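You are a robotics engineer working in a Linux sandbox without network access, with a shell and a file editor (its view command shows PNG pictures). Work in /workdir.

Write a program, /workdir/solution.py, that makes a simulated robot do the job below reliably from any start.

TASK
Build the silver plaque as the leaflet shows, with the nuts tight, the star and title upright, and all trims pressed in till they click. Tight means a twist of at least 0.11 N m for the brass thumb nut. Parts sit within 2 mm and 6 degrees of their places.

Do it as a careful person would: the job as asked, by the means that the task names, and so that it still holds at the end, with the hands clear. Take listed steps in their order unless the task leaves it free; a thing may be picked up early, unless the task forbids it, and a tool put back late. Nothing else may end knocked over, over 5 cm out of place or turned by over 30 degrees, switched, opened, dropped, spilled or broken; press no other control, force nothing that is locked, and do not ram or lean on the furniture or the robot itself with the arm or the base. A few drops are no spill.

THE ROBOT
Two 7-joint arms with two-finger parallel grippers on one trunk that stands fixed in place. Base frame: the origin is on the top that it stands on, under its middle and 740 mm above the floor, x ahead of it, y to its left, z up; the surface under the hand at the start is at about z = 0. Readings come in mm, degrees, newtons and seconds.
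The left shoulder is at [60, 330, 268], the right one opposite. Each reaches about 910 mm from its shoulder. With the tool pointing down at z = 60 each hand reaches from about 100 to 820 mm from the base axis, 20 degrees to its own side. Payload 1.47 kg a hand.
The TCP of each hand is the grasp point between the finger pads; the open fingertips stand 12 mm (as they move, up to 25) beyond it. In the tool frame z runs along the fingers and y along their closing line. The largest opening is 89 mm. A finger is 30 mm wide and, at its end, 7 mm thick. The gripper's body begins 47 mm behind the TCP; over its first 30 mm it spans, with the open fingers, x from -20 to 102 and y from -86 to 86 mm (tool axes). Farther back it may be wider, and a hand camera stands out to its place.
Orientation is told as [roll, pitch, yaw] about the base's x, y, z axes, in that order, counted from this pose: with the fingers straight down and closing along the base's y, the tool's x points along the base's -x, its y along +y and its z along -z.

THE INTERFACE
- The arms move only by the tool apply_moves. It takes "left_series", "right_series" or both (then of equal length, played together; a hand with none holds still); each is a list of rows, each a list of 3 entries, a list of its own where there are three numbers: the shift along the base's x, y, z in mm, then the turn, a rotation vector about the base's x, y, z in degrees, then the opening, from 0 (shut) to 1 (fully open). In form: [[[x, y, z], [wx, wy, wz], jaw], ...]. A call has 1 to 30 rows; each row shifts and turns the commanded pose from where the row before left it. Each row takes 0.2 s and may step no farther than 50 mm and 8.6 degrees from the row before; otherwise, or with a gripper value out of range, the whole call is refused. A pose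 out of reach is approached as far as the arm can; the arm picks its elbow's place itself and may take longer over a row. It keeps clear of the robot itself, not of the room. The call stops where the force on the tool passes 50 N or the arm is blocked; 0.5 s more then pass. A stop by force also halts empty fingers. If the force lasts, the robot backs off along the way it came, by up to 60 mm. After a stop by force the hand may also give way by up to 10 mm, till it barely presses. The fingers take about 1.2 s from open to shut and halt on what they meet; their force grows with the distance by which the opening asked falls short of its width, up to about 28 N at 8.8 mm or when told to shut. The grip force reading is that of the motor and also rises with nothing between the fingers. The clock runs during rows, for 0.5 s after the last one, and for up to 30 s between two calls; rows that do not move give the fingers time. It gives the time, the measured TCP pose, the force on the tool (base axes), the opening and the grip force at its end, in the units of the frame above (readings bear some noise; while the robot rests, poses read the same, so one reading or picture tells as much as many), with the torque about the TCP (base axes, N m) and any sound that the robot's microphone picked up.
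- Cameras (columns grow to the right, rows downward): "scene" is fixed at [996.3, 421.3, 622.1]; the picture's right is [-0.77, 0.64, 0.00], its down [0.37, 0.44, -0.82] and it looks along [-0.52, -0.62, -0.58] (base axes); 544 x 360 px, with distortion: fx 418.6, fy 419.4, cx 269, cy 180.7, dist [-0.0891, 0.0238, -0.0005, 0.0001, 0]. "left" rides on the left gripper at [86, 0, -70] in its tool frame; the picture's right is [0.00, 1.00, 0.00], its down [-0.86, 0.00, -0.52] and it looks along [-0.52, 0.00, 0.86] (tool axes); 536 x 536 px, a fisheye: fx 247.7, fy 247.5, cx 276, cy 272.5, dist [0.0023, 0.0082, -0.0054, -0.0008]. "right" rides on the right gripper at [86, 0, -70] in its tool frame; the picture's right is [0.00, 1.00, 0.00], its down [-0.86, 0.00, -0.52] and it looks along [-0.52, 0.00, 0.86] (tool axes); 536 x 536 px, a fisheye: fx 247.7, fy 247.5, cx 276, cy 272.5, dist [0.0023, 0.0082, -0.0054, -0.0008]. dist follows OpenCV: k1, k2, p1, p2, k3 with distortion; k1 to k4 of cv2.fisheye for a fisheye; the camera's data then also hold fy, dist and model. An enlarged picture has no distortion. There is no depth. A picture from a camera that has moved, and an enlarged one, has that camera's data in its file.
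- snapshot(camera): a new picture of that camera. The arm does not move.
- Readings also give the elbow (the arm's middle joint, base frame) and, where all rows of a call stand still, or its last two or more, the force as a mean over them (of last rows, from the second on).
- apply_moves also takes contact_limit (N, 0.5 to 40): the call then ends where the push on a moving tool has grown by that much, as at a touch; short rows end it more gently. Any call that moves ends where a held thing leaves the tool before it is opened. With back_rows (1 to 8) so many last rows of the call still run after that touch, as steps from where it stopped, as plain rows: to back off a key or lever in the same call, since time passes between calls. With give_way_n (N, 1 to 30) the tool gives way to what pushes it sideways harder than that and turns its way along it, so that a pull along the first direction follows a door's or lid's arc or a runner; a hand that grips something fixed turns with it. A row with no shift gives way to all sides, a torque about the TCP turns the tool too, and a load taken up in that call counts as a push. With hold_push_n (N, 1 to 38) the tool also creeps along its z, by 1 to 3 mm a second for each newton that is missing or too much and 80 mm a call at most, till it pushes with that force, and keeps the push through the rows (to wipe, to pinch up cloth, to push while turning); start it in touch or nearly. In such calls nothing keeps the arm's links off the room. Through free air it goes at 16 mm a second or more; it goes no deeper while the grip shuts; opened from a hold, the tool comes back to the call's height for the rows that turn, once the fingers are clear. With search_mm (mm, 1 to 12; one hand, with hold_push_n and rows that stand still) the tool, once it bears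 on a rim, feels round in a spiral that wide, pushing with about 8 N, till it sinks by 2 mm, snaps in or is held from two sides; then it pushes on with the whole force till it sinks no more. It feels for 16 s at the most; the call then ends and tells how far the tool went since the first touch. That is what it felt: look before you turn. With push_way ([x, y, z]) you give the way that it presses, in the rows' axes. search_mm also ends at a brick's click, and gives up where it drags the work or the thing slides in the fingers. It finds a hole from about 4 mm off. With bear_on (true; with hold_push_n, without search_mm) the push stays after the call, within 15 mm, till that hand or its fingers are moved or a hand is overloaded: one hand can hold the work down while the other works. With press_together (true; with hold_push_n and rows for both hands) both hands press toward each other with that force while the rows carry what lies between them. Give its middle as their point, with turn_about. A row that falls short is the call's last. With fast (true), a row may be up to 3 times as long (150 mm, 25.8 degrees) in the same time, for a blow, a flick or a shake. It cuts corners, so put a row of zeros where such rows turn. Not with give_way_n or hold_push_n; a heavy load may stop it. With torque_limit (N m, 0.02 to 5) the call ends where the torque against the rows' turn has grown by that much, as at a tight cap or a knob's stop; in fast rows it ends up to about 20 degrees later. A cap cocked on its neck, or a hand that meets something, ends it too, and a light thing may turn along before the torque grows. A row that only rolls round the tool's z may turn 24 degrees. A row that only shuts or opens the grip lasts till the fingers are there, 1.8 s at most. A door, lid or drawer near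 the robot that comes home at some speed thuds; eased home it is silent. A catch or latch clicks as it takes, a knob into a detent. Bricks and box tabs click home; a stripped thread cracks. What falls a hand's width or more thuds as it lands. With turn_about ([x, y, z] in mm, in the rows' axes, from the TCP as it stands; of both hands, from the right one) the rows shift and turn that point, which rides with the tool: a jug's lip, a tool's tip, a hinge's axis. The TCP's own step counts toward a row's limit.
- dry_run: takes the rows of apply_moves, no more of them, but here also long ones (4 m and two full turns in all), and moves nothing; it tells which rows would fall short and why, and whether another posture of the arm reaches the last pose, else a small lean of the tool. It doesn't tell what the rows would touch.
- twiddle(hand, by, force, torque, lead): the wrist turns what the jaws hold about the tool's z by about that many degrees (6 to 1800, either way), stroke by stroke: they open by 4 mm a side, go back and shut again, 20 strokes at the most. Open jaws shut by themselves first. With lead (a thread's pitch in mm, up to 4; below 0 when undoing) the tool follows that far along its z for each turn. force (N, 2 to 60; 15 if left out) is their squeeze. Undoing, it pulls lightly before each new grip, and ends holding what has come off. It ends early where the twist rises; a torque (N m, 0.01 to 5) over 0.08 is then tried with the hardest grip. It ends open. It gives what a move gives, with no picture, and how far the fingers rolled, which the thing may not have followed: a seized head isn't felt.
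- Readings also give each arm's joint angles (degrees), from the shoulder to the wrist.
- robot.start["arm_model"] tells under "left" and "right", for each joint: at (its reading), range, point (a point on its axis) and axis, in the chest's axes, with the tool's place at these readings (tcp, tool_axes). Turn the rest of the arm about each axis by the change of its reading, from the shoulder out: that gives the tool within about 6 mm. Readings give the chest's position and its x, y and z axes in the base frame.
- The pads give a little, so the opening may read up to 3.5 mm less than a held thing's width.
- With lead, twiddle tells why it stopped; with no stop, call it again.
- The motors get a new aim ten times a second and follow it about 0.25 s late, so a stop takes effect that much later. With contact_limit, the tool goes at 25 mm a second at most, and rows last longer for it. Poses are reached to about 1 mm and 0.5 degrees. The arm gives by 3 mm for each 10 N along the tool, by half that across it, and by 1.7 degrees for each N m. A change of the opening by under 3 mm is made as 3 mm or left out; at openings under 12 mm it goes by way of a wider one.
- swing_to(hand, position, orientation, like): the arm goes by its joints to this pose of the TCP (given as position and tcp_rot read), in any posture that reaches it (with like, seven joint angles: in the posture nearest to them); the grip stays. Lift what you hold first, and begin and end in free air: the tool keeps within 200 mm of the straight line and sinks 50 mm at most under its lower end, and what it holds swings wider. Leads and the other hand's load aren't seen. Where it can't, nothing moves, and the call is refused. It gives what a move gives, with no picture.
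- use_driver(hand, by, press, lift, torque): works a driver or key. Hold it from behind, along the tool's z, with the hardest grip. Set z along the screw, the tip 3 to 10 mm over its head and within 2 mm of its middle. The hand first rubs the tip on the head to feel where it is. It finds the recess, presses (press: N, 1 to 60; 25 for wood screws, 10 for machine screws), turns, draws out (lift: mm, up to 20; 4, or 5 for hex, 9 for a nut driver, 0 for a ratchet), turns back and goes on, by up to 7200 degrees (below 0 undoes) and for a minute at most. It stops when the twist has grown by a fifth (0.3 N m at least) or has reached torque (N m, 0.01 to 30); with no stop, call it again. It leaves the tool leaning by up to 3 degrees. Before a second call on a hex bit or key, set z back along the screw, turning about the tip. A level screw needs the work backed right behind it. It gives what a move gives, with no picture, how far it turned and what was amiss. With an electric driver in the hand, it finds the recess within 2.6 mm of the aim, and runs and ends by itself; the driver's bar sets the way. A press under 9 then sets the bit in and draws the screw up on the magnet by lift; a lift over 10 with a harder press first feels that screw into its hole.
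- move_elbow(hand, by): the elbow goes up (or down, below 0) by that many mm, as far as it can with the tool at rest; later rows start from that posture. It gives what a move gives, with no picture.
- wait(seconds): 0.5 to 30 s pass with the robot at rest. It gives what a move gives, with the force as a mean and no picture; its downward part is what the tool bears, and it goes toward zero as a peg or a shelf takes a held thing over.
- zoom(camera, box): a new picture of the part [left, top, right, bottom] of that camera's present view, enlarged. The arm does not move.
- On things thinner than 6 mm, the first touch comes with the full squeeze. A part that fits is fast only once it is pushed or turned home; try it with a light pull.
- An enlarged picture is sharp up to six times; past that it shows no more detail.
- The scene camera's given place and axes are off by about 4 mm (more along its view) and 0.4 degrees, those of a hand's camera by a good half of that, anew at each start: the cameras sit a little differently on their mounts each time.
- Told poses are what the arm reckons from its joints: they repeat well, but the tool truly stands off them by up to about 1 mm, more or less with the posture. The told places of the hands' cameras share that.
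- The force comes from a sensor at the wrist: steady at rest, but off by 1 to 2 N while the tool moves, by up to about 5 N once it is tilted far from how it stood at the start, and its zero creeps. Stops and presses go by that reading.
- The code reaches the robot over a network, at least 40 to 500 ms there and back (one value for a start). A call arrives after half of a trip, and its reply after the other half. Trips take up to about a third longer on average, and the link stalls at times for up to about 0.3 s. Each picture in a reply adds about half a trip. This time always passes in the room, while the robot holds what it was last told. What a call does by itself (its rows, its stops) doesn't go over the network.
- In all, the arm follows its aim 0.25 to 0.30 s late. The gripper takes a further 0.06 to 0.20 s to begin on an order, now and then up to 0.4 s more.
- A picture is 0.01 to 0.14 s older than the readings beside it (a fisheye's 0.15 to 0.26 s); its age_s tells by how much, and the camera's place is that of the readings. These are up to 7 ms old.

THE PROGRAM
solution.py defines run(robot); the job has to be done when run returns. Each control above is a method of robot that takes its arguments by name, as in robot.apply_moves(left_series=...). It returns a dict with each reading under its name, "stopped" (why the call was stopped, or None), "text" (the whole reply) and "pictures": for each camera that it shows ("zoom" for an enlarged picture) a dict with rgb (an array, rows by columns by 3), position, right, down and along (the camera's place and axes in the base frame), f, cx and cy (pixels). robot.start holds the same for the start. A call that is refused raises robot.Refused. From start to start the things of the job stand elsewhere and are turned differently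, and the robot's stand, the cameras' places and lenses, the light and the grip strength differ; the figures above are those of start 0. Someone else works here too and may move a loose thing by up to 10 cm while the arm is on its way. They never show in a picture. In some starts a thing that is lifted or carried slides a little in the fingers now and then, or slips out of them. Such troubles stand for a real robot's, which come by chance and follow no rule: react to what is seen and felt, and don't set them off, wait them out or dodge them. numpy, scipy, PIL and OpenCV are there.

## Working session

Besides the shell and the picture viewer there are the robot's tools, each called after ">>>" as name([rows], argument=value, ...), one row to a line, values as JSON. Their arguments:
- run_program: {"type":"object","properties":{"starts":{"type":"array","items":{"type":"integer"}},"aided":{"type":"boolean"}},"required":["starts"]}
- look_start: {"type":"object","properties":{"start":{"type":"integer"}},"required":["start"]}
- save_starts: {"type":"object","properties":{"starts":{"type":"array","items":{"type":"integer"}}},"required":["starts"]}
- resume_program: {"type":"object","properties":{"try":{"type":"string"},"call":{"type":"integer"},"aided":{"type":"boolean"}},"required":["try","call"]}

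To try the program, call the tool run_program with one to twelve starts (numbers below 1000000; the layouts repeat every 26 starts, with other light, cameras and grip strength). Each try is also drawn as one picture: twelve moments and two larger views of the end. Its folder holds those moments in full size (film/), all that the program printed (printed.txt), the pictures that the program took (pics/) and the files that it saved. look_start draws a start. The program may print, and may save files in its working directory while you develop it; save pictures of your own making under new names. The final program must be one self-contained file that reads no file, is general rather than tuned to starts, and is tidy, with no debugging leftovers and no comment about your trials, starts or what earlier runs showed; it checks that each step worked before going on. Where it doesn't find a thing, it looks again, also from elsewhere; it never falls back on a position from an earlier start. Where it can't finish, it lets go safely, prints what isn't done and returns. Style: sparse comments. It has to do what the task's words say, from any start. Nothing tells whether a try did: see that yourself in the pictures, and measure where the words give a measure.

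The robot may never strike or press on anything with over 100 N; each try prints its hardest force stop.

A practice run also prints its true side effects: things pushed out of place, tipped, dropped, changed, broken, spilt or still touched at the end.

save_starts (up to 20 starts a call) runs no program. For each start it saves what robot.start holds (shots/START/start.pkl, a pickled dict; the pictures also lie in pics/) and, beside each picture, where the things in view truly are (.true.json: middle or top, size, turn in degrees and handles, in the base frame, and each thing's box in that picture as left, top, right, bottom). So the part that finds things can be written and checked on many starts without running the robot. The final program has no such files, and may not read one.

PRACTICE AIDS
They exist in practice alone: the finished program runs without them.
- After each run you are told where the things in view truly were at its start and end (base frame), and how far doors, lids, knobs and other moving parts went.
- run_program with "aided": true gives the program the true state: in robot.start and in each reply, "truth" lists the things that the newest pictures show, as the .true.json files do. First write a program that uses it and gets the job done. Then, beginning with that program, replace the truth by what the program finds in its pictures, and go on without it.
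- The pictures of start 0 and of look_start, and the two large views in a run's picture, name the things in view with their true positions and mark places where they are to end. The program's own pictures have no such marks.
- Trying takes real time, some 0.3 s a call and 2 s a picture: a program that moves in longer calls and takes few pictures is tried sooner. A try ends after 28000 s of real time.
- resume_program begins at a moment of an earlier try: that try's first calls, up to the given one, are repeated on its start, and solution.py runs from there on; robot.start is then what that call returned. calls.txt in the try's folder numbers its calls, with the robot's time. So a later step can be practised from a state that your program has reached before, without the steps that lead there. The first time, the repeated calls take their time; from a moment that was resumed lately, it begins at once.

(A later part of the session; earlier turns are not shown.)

>>> run_program(starts=[51,52,53,54,55,56,57,58,59,60,61,62])

```text
start 51: the program ran to its end; ended at 1552 s after 872 calls; force stops 0; side effects: none; picture: runs/031_start51/film.png
truly, at the start (base frame, mm): plaque back middle [458.0, 61.0, 31.0], turned 96.0 degrees; brown window card middle [391.0, -205.0, 17.0], turned 90.0 degrees; black window card middle [549.0, -319.0, 17.0], turned 90.0 degrees; blue window card middle [391.0, -91.0, 17.0], turned 90.0 degrees; red window card middle [549.0, -205.0, 17.0], turned 90.0 degrees; silver window card middle [391.0, -319.0, 17.0], turned 90.0 degrees; mirror tile middle [549.0, -91.0, 16.0], turned 90.0 degrees; black collar middle [578.0, 133.0, 4.0], turned -174.0 degrees; black collar middle [562.0, 206.0, 10.0], turned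 124.0 degrees; black collar middle [410.0, 367.0, 10.0], turned 5.0 degrees; black collar middle [351.0, 268.0, 8.0], turned -143.0 degrees; brass thumb nut middle [494.0, 241.0, 14.0], turned 75.0 degrees; brass thumb nut middle [471.0, 162.0, 8.0], turned -138.0 degrees; brass thumb nut middle [503.0, 365.0, 14.0], turned 126.0 degrees; brass thumb nut middle [378.0, 318.0, 14.0], turned -119.0 degrees; blue gem stud middle [413.0, 196.0, 14.0], turned 95.0 degrees
truly, at the end (base frame, mm): plaque back middle [459.0, 61.0, 31.0], turned 95.0 degrees; brown window card middle [459.0, 62.0, 23.0], turned 95.0 degrees; black window card middle [459.0, 61.0, 28.0], turned 94.0 degrees; blue window card middle [459.0, 61.0, 33.0], turned 94.0 degrees; red window card middle [459.0, 61.0, 38.0], turned 94.0 degrees; silver window card middle [459.0, 61.0, 43.0], turned 94.0 degrees; mirror tile middle [441.0, 60.0, 22.0], turned 94.0 degrees; black collar middle [405.0, 22.0, 50.0], turned 138.0 degrees; black collar middle [518.0, 31.0, 50.0], turned 80.0 degrees; black collar middle [513.0, 101.0, 50.0], turned -67.0 degrees; black collar middle [400.0, 91.0, 50.0], turned -111.0 degrees; brass thumb nut middle [399.0, 92.0, 62.0], turned 130.0 degrees; brass thumb nut middle [519.0, 31.0, 62.0], turned -25.0 degrees; brass thumb nut middle [405.0, 22.0, 62.0], turned 164.0 degrees; brass thumb nut middle [513.0, 101.0, 62.0], turned -71.0 degrees; blue gem stud middle [481.0, 85.0, 49.0], turned 102.0 degrees
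nut: the nut is no longer where it was
The plaque is built.

start 52: the program ran to its end; ended at 812 s after 502 calls; force stops 0; side effects: none; picture: runs/031_start52/film.png
truly, at the start (base frame, mm): plaque back middle [438.0, -149.0, 31.0], turned 88.0 degrees; brown window card middle [391.0, -405.0, 17.0], turned 90.0 degrees; black window card middle [549.0, -519.0, 17.0], turned 90.0 degrees; blue window card middle [391.0, -291.0, 17.0], turned 90.0 degrees; red window card middle [549.0, -405.0, 17.0], turned 90.0 degrees; silver window card middle [391.0, -519.0, 17.0], turned 90.0 degrees; mirror tile middle [549.0, -291.0, 16.0], turned 90.0 degrees; black collar middle [488.0, -2.0, 10.0], turned 175.0 degrees; black collar middle [552.0, -35.0, 4.0], turned -121.0 degrees; black collar middle [618.0, 116.0, 10.0], turned 28.0 degrees; black collar middle [555.0, 106.0, 10.0], turned 173.0 degrees; brass thumb nut middle [412.0, 47.0, 14.0], turned 167.0 degrees; brass thumb nut middle [525.0, 17.0, 14.0], turned 28.0 degrees; brass thumb nut middle [415.0, 156.0, 14.0], turned 54.0 degrees; brass thumb nut middle [551.0, 161.0, 14.0], turned -129.0 degrees; blue gem stud middle [579.0, 8.0, 14.0], turned 60.0 degrees
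truly, at the end (base frame, mm): plaque back middle [439.0, -150.0, 31.0], turned 88.0 degrees; brown window card middle [439.0, -151.0, 23.0], turned 88.0 degrees; black window card middle [439.0, -150.0, 28.0], turned 89.0 degrees; blue window card middle [439.0, -150.0, 33.0], turned 88.0 degrees; red window card middle [439.0, -150.0, 38.0], turned 88.0 degrees; silver window card middle [439.0, -150.0, 43.0], turned 88.0 degrees; mirror tile middle [421.0, -150.0, 22.0], turned 88.0 degrees; black collar middle [488.0, -2.0, 10.0], turned 175.0 degrees; black collar middle [497.0, -117.0, 50.0], turned -123.0 degrees; black collar middle [381.0, -184.0, 50.0], turned -19.0 degrees; black collar middle [383.0, -114.0, 50.0], turned 126.0 degrees; brass thumb nut middle [412.0, 47.0, 14.0], turned 167.0 degrees; brass thumb nut middle [403.0, 186.0, 14.0], turned 33.0 degrees; brass thumb nut middle [415.0, 156.0, 14.0], turned 54.0 degrees; brass thumb nut middle [551.0, 161.0, 14.0], turned -129.0 degrees; blue gem stud middle [579.0, 8.0, 14.0], turned 60.0 degrees
setting the small parts upright: the title has slipped out
collar: the collar lies where it cannot be gripped
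collar: the collar lies where it cannot be gripped
collar: the collar lies where it cannot be gripped
collar: the collar lies where it cannot be gripped
collar: the collar lies where it cannot be gripped
collar: the collar lies where it cannot be gripped
collar: the collar lies where it cannot be gripped
Not done: collar, nut, nut, nut, nut, title, red gem, blue gem, blue gem, star

start 53: the program ran to its end; ended at 1880 s after 924 calls; force stops 0; side effects: none; picture: runs/031_start53/film.png
truly, at the start (base frame, mm): plaque back middle [414.0, -49.0, 31.0], turned -86.0 degrees; brown window card middle [391.0, -305.0, 17.0], turned 90.0 degrees; black window card middle [549.0, -419.0, 17.0], turned 90.0 degrees; blue window card middle [391.0, -191.0, 17.0], turned 90.0 degrees; red window card middle [549.0, -305.0, 17.0], turned 90.0 degrees; silver window card middle [391.0, -419.0, 17.0], turned 90.0 degrees; mirror tile middle [549.0, -191.0, 16.0], turned 90.0 degrees; black collar middle [358.0, 98.0, 10.0], turned 156.0 degrees; black collar middle [503.0, 160.0, 10.0], turned 46.0 degrees; black collar middle [381.0, 210.0, 10.0], turned 111.0 degrees; black collar middle [394.0, 347.0, 4.0], turned -154.0 degrees; brass thumb nut middle [497.0, 118.0, 14.0], turned -128.0 degrees; brass thumb nut middle [559.0, 81.0, 14.0], turned -90.0 degrees; brass thumb nut middle [616.0, 204.0, 8.0], turned -178.0 degrees; brass thumb nut middle [496.0, 197.0, 14.0], turned -37.0 degrees; blue gem stud middle [482.0, 67.0, 8.0], turned -127.0 degrees
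truly, at the end (base frame, mm): plaque back middle [412.0, -40.0, 31.0], turned -90.0 degrees; brown window card middle [412.0, -40.0, 22.0], turned -90.0 degrees; black window card middle [411.0, -40.0, 28.0], turned -90.0 degrees; blue window card middle [412.0, -40.0, 33.0], turned -90.0 degrees; red window card middle [412.0, -40.0, 38.0], turned -90.0 degrees; silver window card middle [412.0, -41.0, 43.0], turned -90.0 degrees; mirror tile middle [431.0, -41.0, 22.0], turned 90.0 degrees; black collar middle [355.0, -76.0, 50.0], turned 117.0 degrees; black collar middle [468.0, -75.0, 50.0], turned -1.0 degrees; black collar middle [469.0, -6.0, 50.0], turned 65.0 degrees; black collar middle [355.0, -6.0, 49.0], turned 107.0 degrees; brass thumb nut middle [469.0, -75.0, 62.0], turned -84.0 degrees; brass thumb nut middle [355.0, -6.0, 61.0], turned -114.0 degrees; brass thumb nut middle [355.0, -76.0, 61.0], turned 61.0 degrees; brass thumb nut middle [469.0, -5.0, 62.0], turned 36.0 degrees; blue gem stud middle [388.0, -63.0, 49.0], turned -80.0 degrees
nut: the nut has slipped out
nut: the nut has slipped out
title: the title has slipped out
The plaque is built.

start 54: the program ran to its end; ended at 1694 s after 909 calls; force stops 0; side effects: none; picture: runs/031_start54/film.png
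truly, at the start (base frame, mm): plaque back middle [399.0, -43.0, 31.0], turned 83.0 degrees; brown window card middle [391.0, -305.0, 17.0], turned 90.0 degrees; black window card middle [549.0, -419.0, 17.0], turned 90.0 degrees; blue window card middle [391.0, -191.0, 17.0], turned 90.0 degrees; red window card middle [549.0, -305.0, 17.0], turned 90.0 degrees; silver window card middle [391.0, -419.0, 17.0], turned 90.0 degrees; mirror tile middle [549.0, -191.0, 16.0], turned 90.0 degrees; black collar middle [522.0, 111.0, 10.0], turned 1.0 degrees; black collar middle [561.0, 39.0, 4.0], turned -12.0 degrees; black collar middle [607.0, 72.0, 8.0], turned -146.0 degrees; black collar middle [532.0, 259.0, 10.0], turned -118.0 degrees; brass thumb nut middle [484.0, 158.0, 14.0], turned -108.0 degrees; brass thumb nut middle [434.0, 65.0, 8.0], turned 156.0 degrees; brass thumb nut middle [585.0, 170.0, 14.0], turned 152.0 degrees; brass thumb nut middle [344.0, 280.0, 8.0], turned -131.0 degrees; blue gem stud middle [491.0, 92.0, 14.0], turned 119.0 degrees
truly, at the end (base frame, mm): plaque back middle [399.0, -42.0, 31.0], turned 83.0 degrees; brown window card middle [400.0, -41.0, 23.0], turned 83.0 degrees; black window card middle [400.0, -41.0, 28.0], turned 84.0 degrees; blue window card middle [400.0, -42.0, 33.0], turned 84.0 degrees; red window card middle [399.0, -41.0, 38.0], turned 84.0 degrees; silver window card middle [399.0, -42.0, 43.0], turned 84.0 degrees; mirror tile middle [380.0, -39.0, 22.0], turned 83.0 degrees; black collar middle [452.0, -83.0, 50.0], turned -71.0 degrees; black collar middle [460.0, -14.0, 50.0], turned -43.0 degrees; black collar middle [347.0, 0.0, 50.0], turned 163.0 degrees; black collar middle [339.0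, -70.0, 50.0], turned -179.0 degrees; brass thumb nut middle [347.0, 0.0, 62.0], turned -98.0 degrees; brass thumb nut middle [452.0, -83.0, 62.0], turned -103.0 degrees; brass thumb nut middle [339.0, -70.0, 62.0], turned -158.0 degrees; brass thumb nut middle [460.0, -13.0, 62.0], turned -107.0 degrees; blue gem stud middle [425.0, -23.0, 49.0], turned -24.0 degrees
brown card: the brown card has slipped out
The plaque is built.

start 55: the program ran to its end; ended at 1465 s after 814 calls; force stops 0; side effects: none; picture: runs/031_start55/film.png
truly, at the start (base frame, mm): plaque back middle [451.0, -31.0, 31.0], turned 87.0 degrees; brown window card middle [391.0, -305.0, 17.0], turned 90.0 degrees; black window card middle [549.0, -419.0, 17.0], turned 90.0 degrees; blue window card middle [391.0, -191.0, 17.0], turned 90.0 degrees; red window card middle [549.0, -305.0, 17.0], turned 90.0 degrees; silver window card middle [391.0, -419.0, 17.0], turned 90.0 degrees; mirror tile middle [549.0, -191.0, 16.0], turned 90.0 degrees; black collar middle [579.0, 54.0, 4.0], turned -135.0 degrees; black collar middle [389.0, 129.0, 10.0], turned 163.0 degrees; black collar middle [605.0, 301.0, 7.0], turned 3.0 degrees; black collar middle [496.0, 227.0, 10.0], turned -36.0 degrees; brass thumb nut middle [563.0, 126.0, 14.0], turned 60.0 degrees; brass thumb nut middle [396.0, 88.0, 14.0], turned -161.0 degrees; brass thumb nut middle [342.0, 97.0, 8.0], turned 146.0 degrees; brass thumb nut middle [538.0, 237.0, 14.0], turned -127.0 degrees; blue gem stud middle [478.0, 102.0, 14.0], turned 102.0 degrees
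truly, at the end (base frame, mm): plaque back middle [450.0, -31.0, 31.0], turned 87.0 degrees; brown window card middle [450.0, -31.0, 23.0], turned 87.0 degrees; black window card middle [450.0, -31.0, 28.0], turned 87.0 degrees; blue window card middle [450.0, -31.0, 33.0], turned 87.0 degrees; red window card middle [450.0, -30.0, 38.0], turned 87.0 degrees; silver window card middle [450.0, -31.0, 43.0], turned 87.0 degrees; mirror tile middle [431.0, -30.0, 22.0], turned 87.0 degrees; black collar middle [505.0, -69.0, 50.0], turned -137.0 degrees; black collar middle [395.0, 7.0, 50.0], turned 129.0 degrees; black collar middle [391.0, -63.0, 50.0], turned -85.0 degrees; black collar middle [508.0, 1.0, 50.0], turned -81.0 degrees; brass thumb nut middle [394.0, 7.0, 62.0], turned 120.0 degrees; brass thumb nut middle [391.0, -63.0, 62.0], turned -92.0 degrees; brass thumb nut middle [505.0, -68.0, 62.0], turned 162.0 degrees; brass thumb nut middle [508.0, 2.0, 62.0], turned -78.0 degrees; blue gem stud middle [475.0, -10.0, 49.0], turned -153.0 degrees
mirror tile: the mirror tile has slipped out
The plaque is built.

start 56: the program ran to its end; ended at 1474 s after 777 calls; force stops 1, the hardest at 50 N; side effects: none; picture: runs/031_start56/film.png
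truly, at the start (base frame, mm): plaque back middle [415.0, 78.0, 31.0], turned 90.0 degrees; brown window card middle [411.0, -202.0, 17.0], turned 90.0 degrees; black window card middle [569.0, -316.0, 17.0], turned 90.0 degrees; blue window card middle [411.0, -88.0, 17.0], turned 90.0 degrees; red window card middle [569.0, -202.0, 17.0], turned 90.0 degrees; silver window card middle [411.0, -316.0, 17.0], turned 90.0 degrees; mirror tile middle [569.0, -88.0, 16.0], turned 90.0 degrees; black collar middle [458.0, 166.0, 4.0], turned 172.0 degrees; black collar middle [570.0, 257.0, 10.0], turned 90.0 degrees; black collar middle [613.0, 218.0, 4.0], turned -32.0 degrees; black collar middle [599.0, 373.0, 10.0], turned 45.0 degrees; brass thumb nut middle [365.0, 223.0, 14.0], turned -106.0 degrees; brass thumb nut middle [527.0, 248.0, 14.0], turned -175.0 degrees; brass thumb nut middle [411.0, 383.0, 14.0], turned -175.0 degrees; brass thumb nut middle [545.0, 371.0, 14.0], turned -171.0 degrees; blue gem stud middle [551.0, 145.0, 8.0], turned -98.0 degrees
truly, at the end (base frame, mm): plaque back middle [415.0, 78.0, 31.0], turned 90.0 degrees; brown window card middle [415.0, 78.0, 23.0], turned 90.0 degrees; black window card middle [415.0, 78.0, 28.0], turned 90.0 degrees; blue window card middle [415.0, 78.0, 33.0], turned 90.0 degrees; red window card middle [414.0, 78.0, 38.0], turned 90.0 degrees; silver window card middle [415.0, 77.0, 43.0], turned 90.0 degrees; mirror tile middle [396.0, 78.0, 22.0], turned 89.0 degrees; black collar middle [459.0, 165.0, 4.0], turned 168.0 degrees; black collar middle [358.0, 44.0, 50.0], turned 28.0 degrees; black collar middle [472.0, 112.0, 50.0], turned -118.0 degrees; black collar middle [358.0, 114.0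, 50.0], turned -27.0 degrees; brass thumb nut middle [365.0, 223.0, 14.0], turned -106.0 degrees; brass thumb nut middle [527.0, 248.0, 14.0], turned -175.0 degrees; brass thumb nut middle [411.0, 383.0, 14.0], turned -175.0 degrees; brass thumb nut middle [545.0, 371.0, 14.0], turned -171.0 degrees; blue gem stud middle [398.0, 195.0, 14.0], turned 81.0 degrees
setting the small parts upright: the red gem is no longer where it was
setting the small parts upright: the red gem has slipped out
brown card: the brown card has slipped out
collar: the fingers missed the collar
collar: the fingers missed the collar
collar: the fingers missed the collar
collar: the fingers missed the collar
collar: the fingers missed the collar
collar: the fingers missed the collar
collar: the fingers missed the collar
collar: the fingers missed the collar
Not done: collar, nut, nut, nut, nut, title, red gem, blue gem, blue gem, star

start 57: the program ran to its end; ended at 1688 s after 938 calls; force stops 0; side effects: none; picture: runs/031_start57/film.png
truly, at the start (base frame, mm): plaque back middle [405.0, -42.0, 31.0], turned 92.0 degrees; brown window card middle [391.0, -305.0, 17.0], turned 90.0 degrees; black window card middle [549.0, -419.0, 17.0], turned 90.0 degrees; blue window card middle [391.0, -191.0, 17.0], turned 90.0 degrees; red window card middle [549.0, -305.0, 17.0], turned 90.0 degrees; silver window card middle [391.0, -419.0, 17.0], turned 90.0 degrees; mirror tile middle [549.0, -191.0, 16.0], turned 90.0 degrees; black collar middle [391.0, 67.0, 4.0], turned 77.0 degrees; black collar middle [427.0, 69.0, 7.0], turned -132.0 degrees; black collar middle [345.0, 276.0, 7.0], turned -97.0 degrees; black collar middle [575.0, 286.0, 10.0],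 turned -166.0 degrees; brass thumb nut middle [569.0, 107.0, 14.0], turned 20.0 degrees; brass thumb nut middle [540.0, 54.0, 8.0], turned -160.0 degrees; brass thumb nut middle [345.0, 111.0, 11.0], turned -133.0 degrees; brass thumb nut middle [619.0, 210.0, 9.0], turned 79.0 degrees; blue gem stud middle [381.0, 116.0, 14.0], turned -178.0 degrees
truly, at the end (base frame, mm): plaque back middle [401.0, -43.0, 31.0], turned 92.0 degrees; brown window card middle [400.0, -43.0, 23.0], turned 92.0 degrees; black window card middle [400.0, -43.0, 28.0], turned 92.0 degrees; blue window card middle [400.0, -43.0, 33.0], turned 92.0 degrees; red window card middle [400.0, -43.0, 38.0], turned 92.0 degrees; silver window card middle [400.0, -43.0, 43.0], turned 92.0 degrees; mirror tile middle [382.0, -43.0, 22.0], turned 92.0 degrees; black collar middle [458.0, -76.0, 50.0], turned 75.0 degrees; black collar middle [456.0, -6.0, 50.0], turned -177.0 degrees; black collar middle [343.0, -10.0, 50.0], turned 150.0 degrees; black collar middle [344.0, -80.0, 50.0], turned 137.0 degrees; brass thumb nut middle [345.0, -80.0, 62.0], turned 78.0 degrees; brass thumb nut middle [459.0, -76.0, 62.0], turned -52.0 degrees; brass thumb nut middle [342.0, -10.0, 62.0], turned -144.0 degrees; brass thumb nut middle [456.0, -6.0, 62.0], turned 33.0 degrees; blue gem stud middle [425.0, -64.0, 49.0], turned 106.0 degrees
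collar: the fingers met something over the collar
The plaque is built.

start 58: the program ran to its end; ended at 1762 s after 957 calls; force stops 1, the hardest at 55 N; side effects: none; picture: runs/031_start58/film.png
truly, at the start (base frame, mm): plaque back middle [412.0, -52.0, 31.0], turned 87.0 degrees; brown window card middle [391.0, -305.0, 17.0], turned 90.0 degrees; black window card middle [549.0, -419.0, 17.0], turned 90.0 degrees; blue window card middle [391.0, -191.0, 17.0], turned 90.0 degrees; red window card middle [549.0, -305.0, 17.0], turned 90.0 degrees; silver window card middle [391.0, -419.0, 17.0], turned 90.0 degrees; mirror tile middle [549.0, -191.0, 16.0], turned 90.0 degrees; black collar middle [579.0, 33.0, 4.0], turned 33.0 degrees; black collar middle [464.0, 68.0, 7.0], turned -176.0 degrees; black collar middle [522.0, 303.0, 4.0], turned -153.0 degrees; black collar middle [394.0, 272.0, 10.0], turned 150.0 degrees; brass thumb nut middle [400.0, 123.0, 14.0], turned 137.0 degrees; brass thumb nut middle [483.0, 125.0, 14.0], turned -57.0 degrees; brass thumb nut middle [597.0, 159.0, 14.0], turned 106.0 degrees; brass thumb nut middle [596.0, 275.0, 14.0], turned 34.0 degrees; blue gem stud middle [373.0, 77.0, 14.0], turned -71.0 degrees
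truly, at the end (base frame, mm): plaque back middle [414.0, -52.0, 31.0], turned 90.0 degrees; brown window card middle [414.0, -52.0, 23.0], turned 90.0 degrees; black window card middle [413.0, -52.0, 28.0], turned 90.0 degrees; blue window card middle [414.0, -52.0, 33.0], turned 90.0 degrees; red window card middle [414.0, -52.0, 38.0], turned 90.0 degrees; silver window card middle [414.0, -52.0, 43.0], turned 90.0 degrees; mirror tile middle [395.0, -52.0, 22.0], turned 90.0 degrees; black collar middle [357.0, -88.0, 50.0], turned 0.0 degrees; black collar middle [357.0, -18.0, 50.0], turned 161.0 degrees; black collar middle [471.0, -87.0, 50.0], turned -149.0 degrees; black collar middle [471.0, -17.0, 50.0], turned 132.0 degrees; brass thumb nut middle [471.0, -17.0, 62.0], turned -139.0 degrees; brass thumb nut middle [471.0, -87.0, 62.0], turned -41.0 degrees; brass thumb nut middle [357.0, -17.0, 62.0], turned 166.0 degrees; brass thumb nut middle [357.0, -87.0, 62.0], turned 81.0 degrees; blue gem stud middle [438.0, -74.0, 49.0], turned -149.0 degrees
setting the small parts upright: the nut is no longer where it was
brown card: the brown card has slipped out
red card: the red card has slipped out
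silver card: the silver card has slipped out
collar: the fingers missed the collar
The plaque is built.

start 59: the program ran to its end; ended at 1813 s after 875 calls; force stops 0; side effects: none; picture: runs/031_start59/film.png
truly, at the start (base frame, mm): plaque back middle [428.0, -33.0, 31.0], turned 87.0 degrees; brown window card middle [391.0, -305.0, 17.0], turned 90.0 degrees; black window card middle [549.0, -419.0, 17.0], turned 90.0 degrees; blue window card middle [391.0, -191.0, 17.0], turned 90.0 degrees; red window card middle [549.0, -305.0, 17.0], turned 90.0 degrees; silver window card middle [391.0, -419.0, 17.0], turned 90.0 degrees; mirror tile middle [549.0, -191.0, 16.0], turned 90.0 degrees; black collar middle [583.0, 106.0, 10.0], turned 91.0 degrees; black collar middle [583.0, 33.0, 4.0], turned -146.0 degrees; black collar middle [610.0, 197.0, 10.0], turned 111.0 degrees; black collar middle [414.0, 253.0, 10.0], turned 101.0 degrees; brass thumb nut middle [539.0, 130.0, 14.0], turned -17.0 degrees; brass thumb nut middle [536.0, 68.0, 11.0], turned 175.0 degrees; brass thumb nut middle [616.0, 147.0, 14.0], turned 171.0 degrees; brass thumb nut middle [615.0, 276.0, 14.0], turned 44.0 degrees; blue gem stud middle [371.0, 59.0, 8.0], turned 5.0 degrees
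truly, at the end (base frame, mm): plaque back middle [429.0, -28.0, 31.0], turned 87.0 degrees; brown window card middle [430.0, -28.0, 23.0], turned 87.0 degrees; black window card middle [429.0, -28.0, 28.0], turned 87.0 degrees; blue window card middle [429.0, -28.0, 33.0], turned 87.0 degrees; red window card middle [429.0, -28.0, 38.0], turned 87.0 degrees; silver window card middle [429.0, -28.0, 43.0], turned 87.0 degrees; mirror tile middle [411.0, -27.0, 22.0], turned 87.0 degrees; black collar middle [371.0, -60.0, 50.0], turned 46.0 degrees; black collar middle [375.0, 10.0, 50.0], turned -172.0 degrees; black collar middle [488.0, 3.0, 50.0], turned 68.0 degrees; black collar middle [485.0, -67.0, 50.0], turned 89.0 degrees; brass thumb nut middle [488.0, 4.0, 62.0], turned 49.0 degrees; brass thumb nut middle [484.0, -66.0, 62.0], turned -140.0 degrees; brass thumb nut middle [374.0, 10.0, 62.0], turned -157.0 degrees; brass thumb nut middle [371.0, -60.0, 62.0], turned 85.0 degrees; blue gem stud middle [455.0, -8.0, 49.0], turned 25.0 degrees
The plaque is built.

start 60: the program ran to its end; ended at 1562 s after 888 calls; force stops 0; side effects: none; picture: runs/031_start60/film.png
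truly, at the start (base frame, mm): plaque back middle [436.0, -34.0, 31.0], turned 85.0 degrees; brown window card middle [391.0, -305.0, 17.0], turned 90.0 degrees; black window card middle [549.0, -419.0, 17.0], turned 90.0 degrees; blue window card middle [391.0, -191.0, 17.0], turned 90.0 degrees; red window card middle [549.0, -305.0, 17.0], turned 90.0 degrees; silver window card middle [391.0, -419.0, 17.0], turned 90.0 degrees; mirror tile middle [549.0, -191.0, 16.0], turned 90.0 degrees; black collar middle [499.0, 96.0, 10.0], turned -18.0 degrees; black collar middle [365.0, 96.0, 10.0], turned -59.0 degrees; black collar middle [372.0, 293.0, 10.0], turned -123.0 degrees; black collar middle [615.0, 275.0, 4.0], turned 167.0 degrees; brass thumb nut middle [553.0, 63.0, 8.0], turned 91.0 degrees; brass thumb nut middle [406.0, 146.0, 14.0], turned 48.0 degrees; brass thumb nut middle [602.0, 62.0, 9.0], turned -173.0 degrees; brass thumb nut middle [343.0, 162.0, 8.0], turned 44.0 degrees; blue gem stud middle [562.0, 110.0, 14.0], turned -64.0 degrees
truly, at the end (base frame, mm): plaque back middle [438.0, -36.0, 31.0], turned 85.0 degrees; brown window card middle [438.0, -35.0, 23.0], turned 85.0 degrees; black window card middle [438.0, -36.0, 28.0], turned 85.0 degrees; blue window card middle [438.0, -36.0, 33.0], turned 85.0 degrees; red window card middle [438.0, -36.0, 38.0], turned 85.0 degrees; silver window card middle [437.0, -36.0, 43.0], turned 85.0 degrees; mirror tile middle [419.0, -34.0, 22.0], turned 86.0 degrees; black collar middle [498.0, -6.0, 50.0], turned -64.0 degrees; black collar middle [384.0, 4.0, 50.0], turned -88.0 degrees; black collar middle [379.0, -66.0, 50.0], turned 178.0 degrees; black collar middle [492.0, -75.0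, 50.0], turned 78.0 degrees; brass thumb nut middle [492.0, -75.0, 62.0], turned -164.0 degrees; brass thumb nut middle [378.0, -66.0, 62.0], turned 128.0 degrees; brass thumb nut middle [384.0, 4.0, 62.0], turned -56.0 degrees; brass thumb nut middle [498.0, -6.0, 62.0], turned 71.0 degrees; blue gem stud middle [463.0, -16.0, 49.0], turned -68.0 degrees
setting the small parts upright: the star has slipped out
nut: the nut has slipped out
The plaque is built.

start 61: the program ran to its end; ended at 1760 s after 990 calls; force stops 0; side effects: none; picture: runs/031_start61/film.png
truly, at the start (base frame, mm): plaque back middle [465.0, 63.0, 31.0], turned 93.0 degrees; brown window card middle [391.0, -205.0, 17.0], turned 90.0 degrees; black window card middle [549.0, -319.0, 17.0], turned 90.0 degrees; blue window card middle [391.0, -91.0, 17.0], turned 90.0 degrees; red window card middle [549.0, -205.0, 17.0], turned 90.0 degrees; silver window card middle [391.0, -319.0, 17.0], turned 90.0 degrees; mirror tile middle [549.0, -91.0, 16.0], turned 90.0 degrees; black collar middle [404.0, 221.0, 10.0], turned -98.0 degrees; black collar middle [540.0, 232.0, 10.0], turned -160.0 degrees; black collar middle [596.0, 362.0, 10.0], turned -20.0 degrees; black collar middle [533.0, 314.0, 10.0], turned 173.0 degrees; brass thumb nut middle [535.0, 163.0, 8.0], turned -95.0 degrees; brass thumb nut middle [388.0, 187.0, 14.0], turned -1.0 degrees; brass thumb nut middle [343.0, 344.0, 8.0], turned 161.0 degrees; brass thumb nut middle [346.0, 205.0, 11.0], turned 139.0 degrees; blue gem stud middle [436.0, 149.0, 8.0], turned 137.0 degrees
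truly, at the end (base frame, mm): plaque back middle [468.0, 64.0, 31.0], turned 93.0 degrees; brown window card middle [468.0, 64.0, 23.0], turned 93.0 degrees; black window card middle [467.0, 64.0, 28.0], turned 93.0 degrees; blue window card middle [468.0, 64.0, 33.0], turned 93.0 degrees; red window card middle [468.0, 64.0, 38.0], turned 93.0 degrees; silver window card middle [468.0, 64.0, 43.0], turned 93.0 degrees; mirror tile middle [449.0, 63.0, 22.0], turned 93.0 degrees; black collar middle [526.0, 32.0, 50.0], turned -139.0 degrees; black collar middle [409.0, 95.0, 50.0], turned 146.0 degrees; black collar middle [523.0, 101.0, 50.0], turned -102.0 degrees; black collar middle [413.0, 26.0, 50.0], turned 116.0 degrees; brass thumb nut middle [526.0, 32.0, 62.0], turned -15.0 degrees; brass thumb nut middle [413.0, 26.0, 62.0], turned 70.0 degrees; brass thumb nut middle [523.0, 102.0, 62.0], turned -162.0 degrees; brass thumb nut middle [409.0, 96.0, 62.0], turned -166.0 degrees; blue gem stud middle [490.0, 87.0, 49.0], turned 9.0 degrees
setting the small parts upright: the fingers met something over the blue gem
setting the small parts upright: the fingers met something over the blue gem
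The plaque is built.

start 62: the program ran to its end; ended at 2036 s after 1021 calls; force stops 0; side effects: none; picture: runs/031_start62/film.png
truly, at the start (base frame, mm): plaque back middle [442.0, 66.0, 31.0], turned 88.0 degrees; brown window card middle [391.0, -205.0, 17.0], turned 90.0 degrees; black window card middle [549.0, -319.0, 17.0], turned 90.0 degrees; blue window card middle [391.0, -91.0, 17.0], turned 90.0 degrees; red window card middle [549.0, -205.0, 17.0], turned 90.0 degrees; silver window card middle [391.0, -319.0, 17.0], turned 90.0 degrees; mirror tile middle [549.0, -91.0, 16.0], turned 90.0 degrees; black collar middle [526.0, 209.0, 10.0], turned 83.0 degrees; black collar middle [513.0, 253.0, 10.0], turned -47.0 degrees; black collar middle [533.0, 405.0, 4.0], turned 135.0 degrees; black collar middle [379.0, 343.0, 10.0], turned 65.0 degrees; brass thumb nut middle [579.0, 155.0, 8.0], turned 157.0 degrees; brass thumb nut middle [480.0, 162.0, 9.0], turned 173.0 degrees; brass thumb nut middle [551.0, 324.0, 14.0], turned 16.0 degrees; brass thumb nut middle [576.0, 367.0, 14.0], turned 32.0 degrees; blue gem stud middle [362.0, 142.0, 7.0], turned 13.0 degrees
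truly, at the end (base frame, mm): plaque back middle [435.0, 71.0, 31.0], turned 92.0 degrees; brown window card middle [435.0, 71.0, 23.0], turned 91.0 degrees; black window card middle [435.0, 71.0, 28.0], turned 92.0 degrees; blue window card middle [436.0, 71.0, 33.0], turned 92.0 degrees; red window card middle [436.0, 71.0, 38.0], turned 92.0 degrees; silver window card middle [435.0, 71.0, 43.0], turned 92.0 degrees; mirror tile middle [417.0, 70.0, 22.0], turned 91.0 degrees; black collar middle [378.0, 104.0, 50.0], turned 37.0 degrees; black collar middle [380.0, 34.0, 50.0], turned -105.0 degrees; black collar middle [493.0, 38.0, 50.0], turned 137.0 degrees; black collar middle [491.0, 107.0, 50.0], turned 6.0 degrees; brass thumb nut middle [491.0, 108.0, 62.0], turned -75.0 degrees; brass thumb nut middle [379.0, 35.0, 62.0], turned -100.0 degrees; brass thumb nut middle [493.0, 38.0, 62.0], turned 103.0 degrees; brass thumb nut middle [377.0, 105.0, 62.0], turned 79.0 degrees; blue gem stud middle [460.0, 49.0, 49.0], turned -133.0 degrees
setting the small parts upright: the blue gem has slipped out
nut: the nut has slipped out
The plaque is built.
```

```bash
cd /workdir; grep -n -E "====|TROUBLE|TAKE|LOCATE|leant" runs/031_start52/log.txt | cut -c1-170 | head -90
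```

```text
1:==== step 0 finding the parts after call 0 real 0
52:   LOCATE nut [414.51 155.45   6.59] tilt 0 yaw 0.0 q 0.80 from [411.8 155.   10. ]
59:   LOCATE star [404.95 101.12   5.69] tilt 0 yaw 51.9 q 0.91 from [402.8 100.4  10. ]
66:   LOCATE nut [411.3   46.8    6.12] tilt 0 yaw 0.0 q 0.81 from [409.4  47.   10. ]
73:   LOCATE blue gem [490.5   29.09  10.58] tilt 0 yaw 0.0 q 0.86 from [489.8  29.6  10. ]
80:   LOCATE collar [485.43  -6.63  -1.08] tilt 0 yaw 0.0 q 0.49 from [485.6  -2.8  10. ]
87:   LOCATE nut [524.43  15.75   5.98] tilt 0 yaw 0.0 q 0.81 from [522.2  16.4  10. ]
94:   LOCATE blue gem [578.21   7.32  10.06] tilt 0 yaw 0.0 q 0.74 from [575.6   8.   10. ]
101:   LOCATE collar [552.18 -36.22   0.64] tilt 0 yaw 0.0 q 0.61 from [551.6 -34.6  10. ]
110:   LOCATE title [624.5   35.32   5.82] tilt 37 yaw 168.9 q 0.74 from [626.6  35.   10. ]
117:   LOCATE collar [617.56 114.42   6.4 ] tilt 0 yaw 0.0 q 0.73 from [615.2 114.2  10. ]
124:   LOCATE collar [554.75 104.7    7.03] tilt 0 yaw 0.0 q 0.79 from [553.4 105.2  10. ]
131:   LOCATE red gem [517.73 107.01   9.65] tilt 0 yaw 0.0 q 0.73 from [515.  108.8  10. ]
138:   LOCATE nut [550.36 160.16   6.57] tilt 0 yaw 0.0 q 0.80 from [548.  159.2  10. ]
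139:==== step 1 setting the small parts upright after call 113 real 178
143:   TAKE title [633.71  33.68  29.16] yaw 169 held [-9.36  0.   23.34] open 56.6 score 6.5
150:!!!! TROUBLE the title has slipped out ['tidy_all', '<genexpr>', 'tidy', 'set_down', 'travel', 'go', 'play']
169:   LOCATE title [574.16  55.67  10.86] tilt 3 yaw 123.7 q 0.70 from [572.    56.32  10.  ]
170:==== step 2 readying the right hand after call 138 real 211
192:==== step 3 brown card after call 155 real 228
203:   TAKE brown card [ 429.53 -405.25   35.86] yaw -90 held [ -0.   -37.62  21.86] open 66.75 score 11.7
234:==== step 4 mirror tile after call 183 real 276
246:   TAKE mirror tile [ 548.94 -290.85   37.06] yaw 180 held [ 0.    0.   23.06] open 59.7 score 11.8
280:==== step 5 black card after call 217 real 343
294:   TAKE black card [ 583.98 -518.77   34.91] yaw -90 held [ -0.   -34.83  20.91] open 72.35 score 9.4
326:==== step 6 blue card after call 251 real 401
339:   TAKE blue card [ 427.5  -291.41   35.48] yaw -90 held [ -0.   -36.5   21.48] open 69.0 score 11.8
372:==== step 7 red card after call 285 real 471
385:   TAKE red card [ 586.81 -404.95   35.99] yaw -90 held [ -0.   -38.    21.99] open 66.0 score 11.7
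414:==== step 8 silver card after call 315 real 542
430:   TAKE silver card [ 431.41 -518.83   36.58] yaw -90 held [ -0.   -39.75  22.58] open 62.5 score 11.6
460:==== step 9 parking the right hand after call 349 real 639
462:==== step 10 collar after call 350 real 642
466:   TAKE collar [617.56 114.42  32.76] yaw 135 held [ 0.    0.   26.76] open 24.6 score 12.4
490:==== step 11 collar after call 369 real 717
494:   TAKE collar [554.75 104.7   32.76] yaw 135 held [ 0.    0.   26.76] open 24.6 score 12.4
519:==== step 12 collar after call 389 real 799
523:   TAKE collar [552.18 -43.22  26.76] yaw 90 held [-7.    0.   26.76] open 24.6 score 11.9
552:==== step 13 collar after call 413 real 915
556:   TAKE blue gem [490.5   29.09  37.03] yaw 165 held [ 0.    0.   26.53] open 22.6 score 7.2
573:   LOCATE blue gem [507.78 179.14  10.75] tilt 0 yaw 0.0 q 0.84 from [507.95 179.31  15.3 ]
577:   TAKE nut [524.43  15.75  34.  ] yaw 120 held [ 0.  0. 28.] open 26.8 score 7.2
593:   LOCATE nut [402.6  185.07   6.06] tilt 0 yaw 0.0 q 0.81 from [403.19 185.54  13.8 ]
594:!!!! TROUBLE the collar lies where it cannot be gripped ['put_collar', 'fetch']
604:!!!! TROUBLE the collar lies where it cannot be gripped ['put_collar', 'fetch']
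614:!!!! TROUBLE the collar lies where it cannot be gripped ['put_collar', 'fetch']
624:!!!! TROUBLE the collar lies where it cannot be gripped ['put_collar', 'fetch']
634:!!!! TROUBLE the collar lies where it cannot be gripped ['put_collar', 'fetch']
645:!!!! TROUBLE the collar lies where it cannot be gripped ['put_collar', 'fetch']
655:!!!! TROUBLE the collar lies where it cannot be gripped ['put_collar', 'fetch']
656:==== step 14 parking the right hand after call 497 real 1137
657:==== step 15 parking the left hand after call 497 real 1137
665:==== end after call 502 real 1150
```

```bash
cd /workdir; cat src/c_parts.py src/f_planning.py
```

```text
# Each part has its origin in the middle of the face that it sits on, and x toward the plaque's top end.
BOARD, SHEET, LAYER, LEDGE, POST_TOP, PIN_TOP, SHOULDER = 20.0, 5.0, 5.2, 50.5, 62.5, 51.0, 45.0
TRAY, STRIP, CARD_REST = 6.0, 12.0, 14.0
CORNERS = [(57, 35), (57, -35), (-57, -35), (-57, 35)]
WINDOW_X, GEM_X, TITLE_X = 19.0, -24.0, -45.0


def oblong(length, width, z, bevel=0.0, x=0.0):
    a, b = length / 2, width / 2
    corners = [(a, b - bevel), (a - bevel, b), (bevel - a, b), (-a, b - bevel)] if bevel else [(a, b), (-a, b)]
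    corners += [(-p, -q) for p, q in corners]
    return np.array([(x + p, q, z) for p, q in corners], float)


def ring(radius, z, sides=24, x=0.0, y=0.0):
    return np.array([radius * heading((k + 0.5) * 360 / sides) + (x, y, z) for k in range(sides)])


def rings(*sizes):
    return [ring(radius, z) for radius, z in sizes]


def star_outline(z):
    return np.array([(21.8, 10.6)[k % 2] * heading(36 * k) + UP * z for k in range(10)])


def star_solid(thickness):
    corners = star_outline(0)
    points = [np.vstack([corners[[k - 1, k, k + 1]], -0.3 * corners[k]]) for k in range(0, 10, 2)]
    return Solid([np.vstack([point, point + UP * thickness]) for point in points],
                 [corners + UP * thickness], [corners, ring(2.7, 0)[::-1]])


class Sheet:
    """A flat part; ways lists the bearing, width, middle and merit of each grip."""

    def __init__(self, name, colour, loops, period, ways, seat):
        self.name, self.colour, self.loops, self.period, self.ways, self.seat = name, colour, loops, period, ways, seat
        self.face = Face(loops, 2.0 if period == 360 else 1.0)
        self.height = loops[0][0, 2]
        self.points = np.vstack([loops[0], loops[0] * (1, 1, 0)])


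def card(colour, window, level):
    hole, half = oblong(window, window, SHEET, 0.0 if colour == "brown" else window / 10, WINDOW_X), window / 2
    low, high = WINDOW_X - half, WINDOW_X + half
    ways = [(0, low + 67, ((low - 67) / 2, 0), 3.0), (0, 67 - high, ((67 + high) / 2, 0), 0.0)]
    ways += [(90, 45 - half, (WINDOW_X, side * (45 + half) / 2), 0.0) for side in (-1, 1)]
    return Sheet(f"{colour} card", colour, [oblong(134, 90, SHEET, 2.0), hole[::-1]], 360, ways,
                 flat(0, 0, BOARD + LAYER * level))


def post(x, y, radius, low, top, rim):
    bevel = radius - rim
    return np.vstack([ring(r, z, 24, x, y) for r, z in ((radius, low), (radius, top - 1.3 * bevel),
                                                        (rim + 0.65 * bevel, top - 0.5 * bevel), (rim, top))])


def posts(*sizes):
    return Solid([post(*size) for size in sizes], [post(*size)[-24:] for size in sizes], spacing=0.5)


def corner_posts(corners, low):
    return posts(*[(x, y, 3.0, low, POST_TOP, 1.95) for x, y in corners])


MIRROR = Sheet("mirror tile", "grey", [oblong(51.7, 51.7, 4.0, 1.5), ring(6.8, 4.0, 8)[::-1]], 90,
               [(angle, 51.7, offset * heading(angle + 90)[:2], 3 - abs(offset) / 6)
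                for angle in (0, 90) for offset in (0, -10, 10, -20, 20)], flat(WINDOW_X, 0, BOARD))
BROWN, BLACK, BLUE, RED, SILVER = (card(*sizes, level) for level, sizes in enumerate(
    (("brown", 54.5), ("black", 43.3), ("blue", 50.0), ("red", 56.0), ("silver", 63.0))))
SHEETS = [BROWN, MIRROR, BLACK, BLUE, RED, SILVER]
FRONT = SILVER.seat[2, 3] + SHEET

BOARD_SOLID = Solid([np.concatenate([oblong(170 - inset, 126 - inset, z, 1.0) for inset, z in
                                     ((4, 0), (0, 2), (0, 17), (1.6, 19), (6, 20))])], spacing=2.5)
TRAY_LOOPS = [oblong(250, 220, TRAY, x=30), oblong(26, 210, STRIP)]
TRAY_FACE = Face(TRAY_LOOPS, 3.0)
POST_FACE = Face([ring(4.9, SHOULDER, x=WINDOW_X), ring(2.0, PIN_TOP, x=WINDOW_X)], 0.6)
MIDDLE_POST = posts((WINDOW_X, 0, 2.4, SHOULDER, PIN_TOP, 1.6), (WINDOW_X, 0, 4.9, 30.0, SHOULDER, 4.3))
FRONT_FACE = Face([carry(SILVER.seat, loop) for loop in SILVER.loops] + [oblong(8, 32, FRONT, x=TITLE_X)[::-1]]
                  + [ring(3.6, FRONT, 8, GEM_X, y)[::-1] for y in (-22, 0, 22)], 0.8)
BOARD_LOOPS = [oblong(170, 126, BOARD - 4)]
TITLE_BORDER = Face([oblong(14.5, 45.6, 8)], 1.0)


class Kind:
    """A kind of small part.

    period is the turn after which it looks the same, 0 if it is round; hold is the height at which it is gripped;
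    ways lists the bearing, width and middle of each grip; foot is the pin or tab under it.
    """

    def __init__(self, name, colour, count, solid, outline, period, hold, ways, foot=None):
        self.name, self.colour, self.count, self.solid, self.outline = name, colour, count, solid, outline
        self.period, self.hold, self.ways, self.foot = period, hold, ways, foot
        self.points = solid.points if foot is None else np.vstack([solid.points, foot])
        self.height, self.depth = self.points[:, 2].max(), -self.points[:, 2].min()
        self.middle = UP * self.height / 2

    def covers(self, at, point):
        outline = carry(at, self.outline)[:, :2].astype(np.float32)
        return cv2.pointPolygonTest(outline, (float(point[0]), float(point[1])), True) > -3.5


def round_ways(width):
    return [(angle, width, 0.0) for angle in range(0, 360, 15)]


COLLAR_SOLID = Solid([np.vstack(rings((7.9, 0), (7.9, 8)))], [ring(7.9, 8), ring(3.4, 8)[::-1]],
                     [ring(7.9, 0), ring(3.4, 0)[::-1]])
NUT_SOLID = Solid([np.vstack(rings((8.9, 0), (8.9, 11.8), (7, 14.1), (3.5, 15.6), (0.5, 16)))], [ring(8.8, 11.9)],
                  [ring(8.9, 0), ring(3.1, 0)[::-1]])
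GEM_SOLID = Solid([np.vstack(rings((6.9, 0), (6.9, 8.2), (4.1, 11)))], rings((6.9, 8.2), (4.1, 11)), [ring(6.9, 0)])
TITLE_SOLID = Solid([np.vstack([oblong(17 - inset, 47.6 - inset, z, 0.5) for inset, z in
                                ((1, 0), (0, 0.5), (0, 7.5), (1, 8))])])
COLLAR = Kind("collar", "black", 4, COLLAR_SOLID, ring(7.5, 0), 0, 5.8, round_ways(15.6))
NUT = Kind("nut", "gold", 4, NUT_SOLID, ring(9, 0), 0, 7.0, round_ways(17.8))
RED_GEM, BLUE_GEM = (Kind(f"{colour} gem", colour, count, GEM_SOLID, ring(7, 0), 0, 5.6, round_ways(13.6),
                          np.vstack(rings((2.6, 0), (2.6, -4.5)))) for colour, count in (("red", 1), ("blue", 2)))
TITLE = Kind("title", "gold", 1, TITLE_SOLID, oblong(18, 47, 0), 180, 5.6,
             [(angle, 47.6 if angle % 180 else 17.0, 0.0) for angle in range(0, 360, 90)],
             np.vstack([oblong(6.5, 30, z) for z in (0, -4.8)]))
STAR = Kind("star", "gold", 1, star_solid(10.7), star_outline(0), 72, 7.0,
            [(angle, 39.4, -2.1 if angle % 72 else 2.1) for angle in range(0, 360, 36)])
KINDS = [TITLE, STAR, NUT, RED_GEM, BLUE_GEM, COLLAR]
GEMS = (RED_GEM, BLUE_GEM)

NUT_LEAD, NUT_BASE = POST_TOP - 2.3, FRONT + COLLAR.height
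TRIMS = [(TITLE, flat(TITLE_X, 0, FRONT)), (RED_GEM, flat(GEM_X, 0, FRONT)), (BLUE_GEM, flat(GEM_X, 22, FRONT)),
         (BLUE_GEM, flat(GEM_X, -22, FRONT)), (STAR, flat(WINDOW_X, 0, SHOULDER))]


STEEP = 5.0  # a gap above a thing counts this many times a gap beside it
CORNER = 11.0  # from the middle of a pad to its rounded corner
WRIST_RANGE = 150.0
PROPPED = 46.0  # the tilt at which a gem rests on its pin and its rim
OFFSETS = {COLLAR: (0, -7, 7), NUT: (0, -5, 5), STAR: (0, -4, 4), TITLE: (0, -6, 6), RED_GEM: (-7, 7), BLUE_GEM: (-10, 10)}


@functools.lru_cache(maxsize=None)
def hand_points(gap):
    """Points spread over the hand, in the tool's frame."""
    wide = [BODY, ((28, 108), (-28, 28), (-100, -49)), ((-56, -25), (-30, 30), (-120, -69)),
            ((-48, 48), (-48, 48), (-230, -130))]
    points = np.concatenate([box(*(np.linspace(a, b, int(abs(b - a) / spacing) + 2) for a, b in spans))
                             for k, spans in enumerate(finger_boxes(gap) + wide)
                             for spacing in [4.5 if k in (0, 1, 3, 4) else 14]])
    corner = np.maximum(np.c_[abs(points[:, 0]) - CORNER, points[:, 2] - tip_reach(gap) + 4], 0)
    shrink = corner * (1 - 4 / np.maximum(norm(corner), 4))[:, None]
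    return points - np.c_[np.sign(points[:, 0]) * shrink[:, 0], 0 * shrink[:, 0], shrink[:, 1]]


class Obstacles:
    """The table, the leaflet's side of it, and upright prisms round the given (pose, points)."""

    def __init__(self, things):
        ways = np.array([heading(angle) for angle in range(0, 360, 30)])
        self.sides = np.array([ways @ turn(UP * bearing(at[:3, 1])).T for at, _ in things])
        points = [carry(*thing) for thing in things]
        self.limits = np.array([(p @ sides.T).max(0) for p, sides in zip(points, self.sides)])
        self.tops = np.array([p[:, 2].max() for p in points])

    def outside(self, points):
        return ((points @ self.sides.reshape(-1, 3).T).reshape(-1, *self.limits.shape) - self.limits).max(-1)

    def room(self, points):
        free = min((points[:, 0] + 0.27 * points[:, 2] - 295).min(), STEEP * points[:, 2].min())
        low = points[points[:, 2] < self.tops.max() + 5]
        return np.maximum(self.outside(low), STEEP * (low[:, 2:] - self.tops)).min(initial=free)

    def level_under(self, point):
        return self.tops[(self.outside(point[None])[0] < 0) & (self.tops < point[2] + 2)].max(initial=0.0)

    def hand_room(self, goal, *gaps):
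        return min(self.room(carry(goal, hand_points(round(gap)))) for gap in gaps)


class Grip:
    """A way to hold a part: the tool's pose at the pick, and the part's pose in the tool's frame."""

    def __init__(self, kind, goal, held, width, opening, score=0.0):
        self.kind, self.goal, self.held = kind, goal, held
        self.width, self.opening, self.score = width, opening, score


def grips(arm, kind, at, obstacles, offsets, depths):
    """The grips from straight above that leave room, with the part so far along and so far up the pads."""
    for angle, width, middle in kind.ways:
        closing = at[:3, :3] @ heading(angle)
        axes, point = tool_axes(bearing(closing) - 90), middle * heading(angle) + UP * kind.hold
        if abs(closing[2]) > (0.36 if kind.period else 0.2) or arm.strain(pose(at[:3, 3], axes)) > WRIST_RANGE:
            continue
        squared = axes.T @ turn(np.degrees(np.cross(closing, axes[:, 1]))) @ at[:3, :3]
        for offset in offsets:
            options = []
            for depth, spare in itertools.product(depths, (9.0, 5.0)):
                within = np.array([offset, 0, tip_reach(width) - depth])
                goal = pose(carry(at, point) - axes @ within, axes)
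                room = obstacles.hand_room(goal, width + spare, width)
                score = min(room, spare / 2 - 0.5) + 0.8 * depth - 0.08 * abs(offset) - (arm.strain(goal) / 130) ** 4
                if room > 0.7:
                    options.append(Grip(kind, goal, pose(within - squared @ point, squared), width, width + spare, score))
                if room > 4:
                    break
            if options:
                yield max(options, key=lambda grip: grip.score)


def sheet_grips(arm, sheet, at, obstacles):
    """The grips on the sheet's edges, square to its face, that leave room."""
    floor = carry(at, sheet.points)[:, 2].min()
    for (angle, width, middle, merit), side, (clear, spare) in itertools.product(
            sheet.ways, (-90, 90), ((0.9, 8.0), (0.9, 5.0), (sheet.height / 2, 5.0))):
        held = inverse(pose((*middle, clear + tip_reach(width)), tool_axes(angle + side)))
        goal = at @ inverse(held)
        lowest = carry(goal, hand_points(round(width + spare)))[:, 2].min()
        room = min(obstacles.hand_room(goal, width + spare), STEEP * (lowest - floor))
        if room > 0.7 and arm.strain(goal) < WRIST_RANGE:
            score = merit + min(room, 2.5) + spare / 4 - clear - (arm.strain(goal) / 130) ** 4
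            yield Grip(sheet, goal, held, width, width + spare, score)


def righting(grip):
    """The lean that brings the held part nearest to upright with the hand off the floor, and the tilt then left."""
    tilt = wrap(np.degrees(np.arctan2(grip.held[0, 2], -grip.held[2, 2])) - 30) + 30
    wanted = PROPPED if grip.kind in GEMS and tilt > 62 else 0.0
    part, hand = carry(grip.held, grip.kind.points), hand_points(round(grip.width))
    for lean in np.linspace(np.clip(tilt - wanted, -32, 65), 0, 9):
        up = tool_axes(0, lean)[2]
        if (hand @ up).min() > (part @ up).min() + 1:
            break
    return lean, abs(tilt - lean)


def placings(arm, grip, seat, obstacles):
    """(ease, pose of the tool) for the turns at which the held part can be set on its seat."""
    step = 360 if grip.kind is TITLE else grip.kind.period or 6
    goals = [seat @ flat(0, 0, 0, angle) @ inverse(grip.held) for angle in range(0, 360, step)]
    drop = UP * 7 * (grip.kind in SHEETS)
    options = [(obstacles.hand_room(shifted(goal, drop), grip.width + 4.5, grip.width), goal)
               for goal in goals if arm.strain(goal) < WRIST_RANGE]
    return [(min(room, 3.5) - (arm.strain(goal) / 130) ** 4, goal) for room, goal in options if room > 0.7]


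def placeable(arm, options, seat, obstacles):
    """The grips from which the part can be set on its seat, with the ease of that in their score."""
    eases = {}
    for grip in options:
        key = (grip.width, *grip.held[:3, 3].round(), *grip.held[:2, 0].round() * bool(grip.kind.period))
        if key not in eases:
            eases[key] = max((ease for ease, _ in placings(arm, grip, seat, obstacles)), default=None)
        if eases[key] is not None:
            grip.score += 1.5 * eases[key] - 0.3 * abs(grip.held[0, 3]) * (grip.kind is NUT)
            yield grip


def overhead(arm, place, height=135.0):
    """The pose at which the camera is straight over that place."""
    axes = tool_axes(90 * arm.sign)
    return pose((*place[:2], height) - axes @ (CAMERA[0, 3], 0, 0), axes)


def around(points, margin=8.0):
    low, high = points.min(0) - (margin, margin, 0), points.max(0) + (margin, margin, 0)
    return box(*np.linspace(low, high, 3).T)
```

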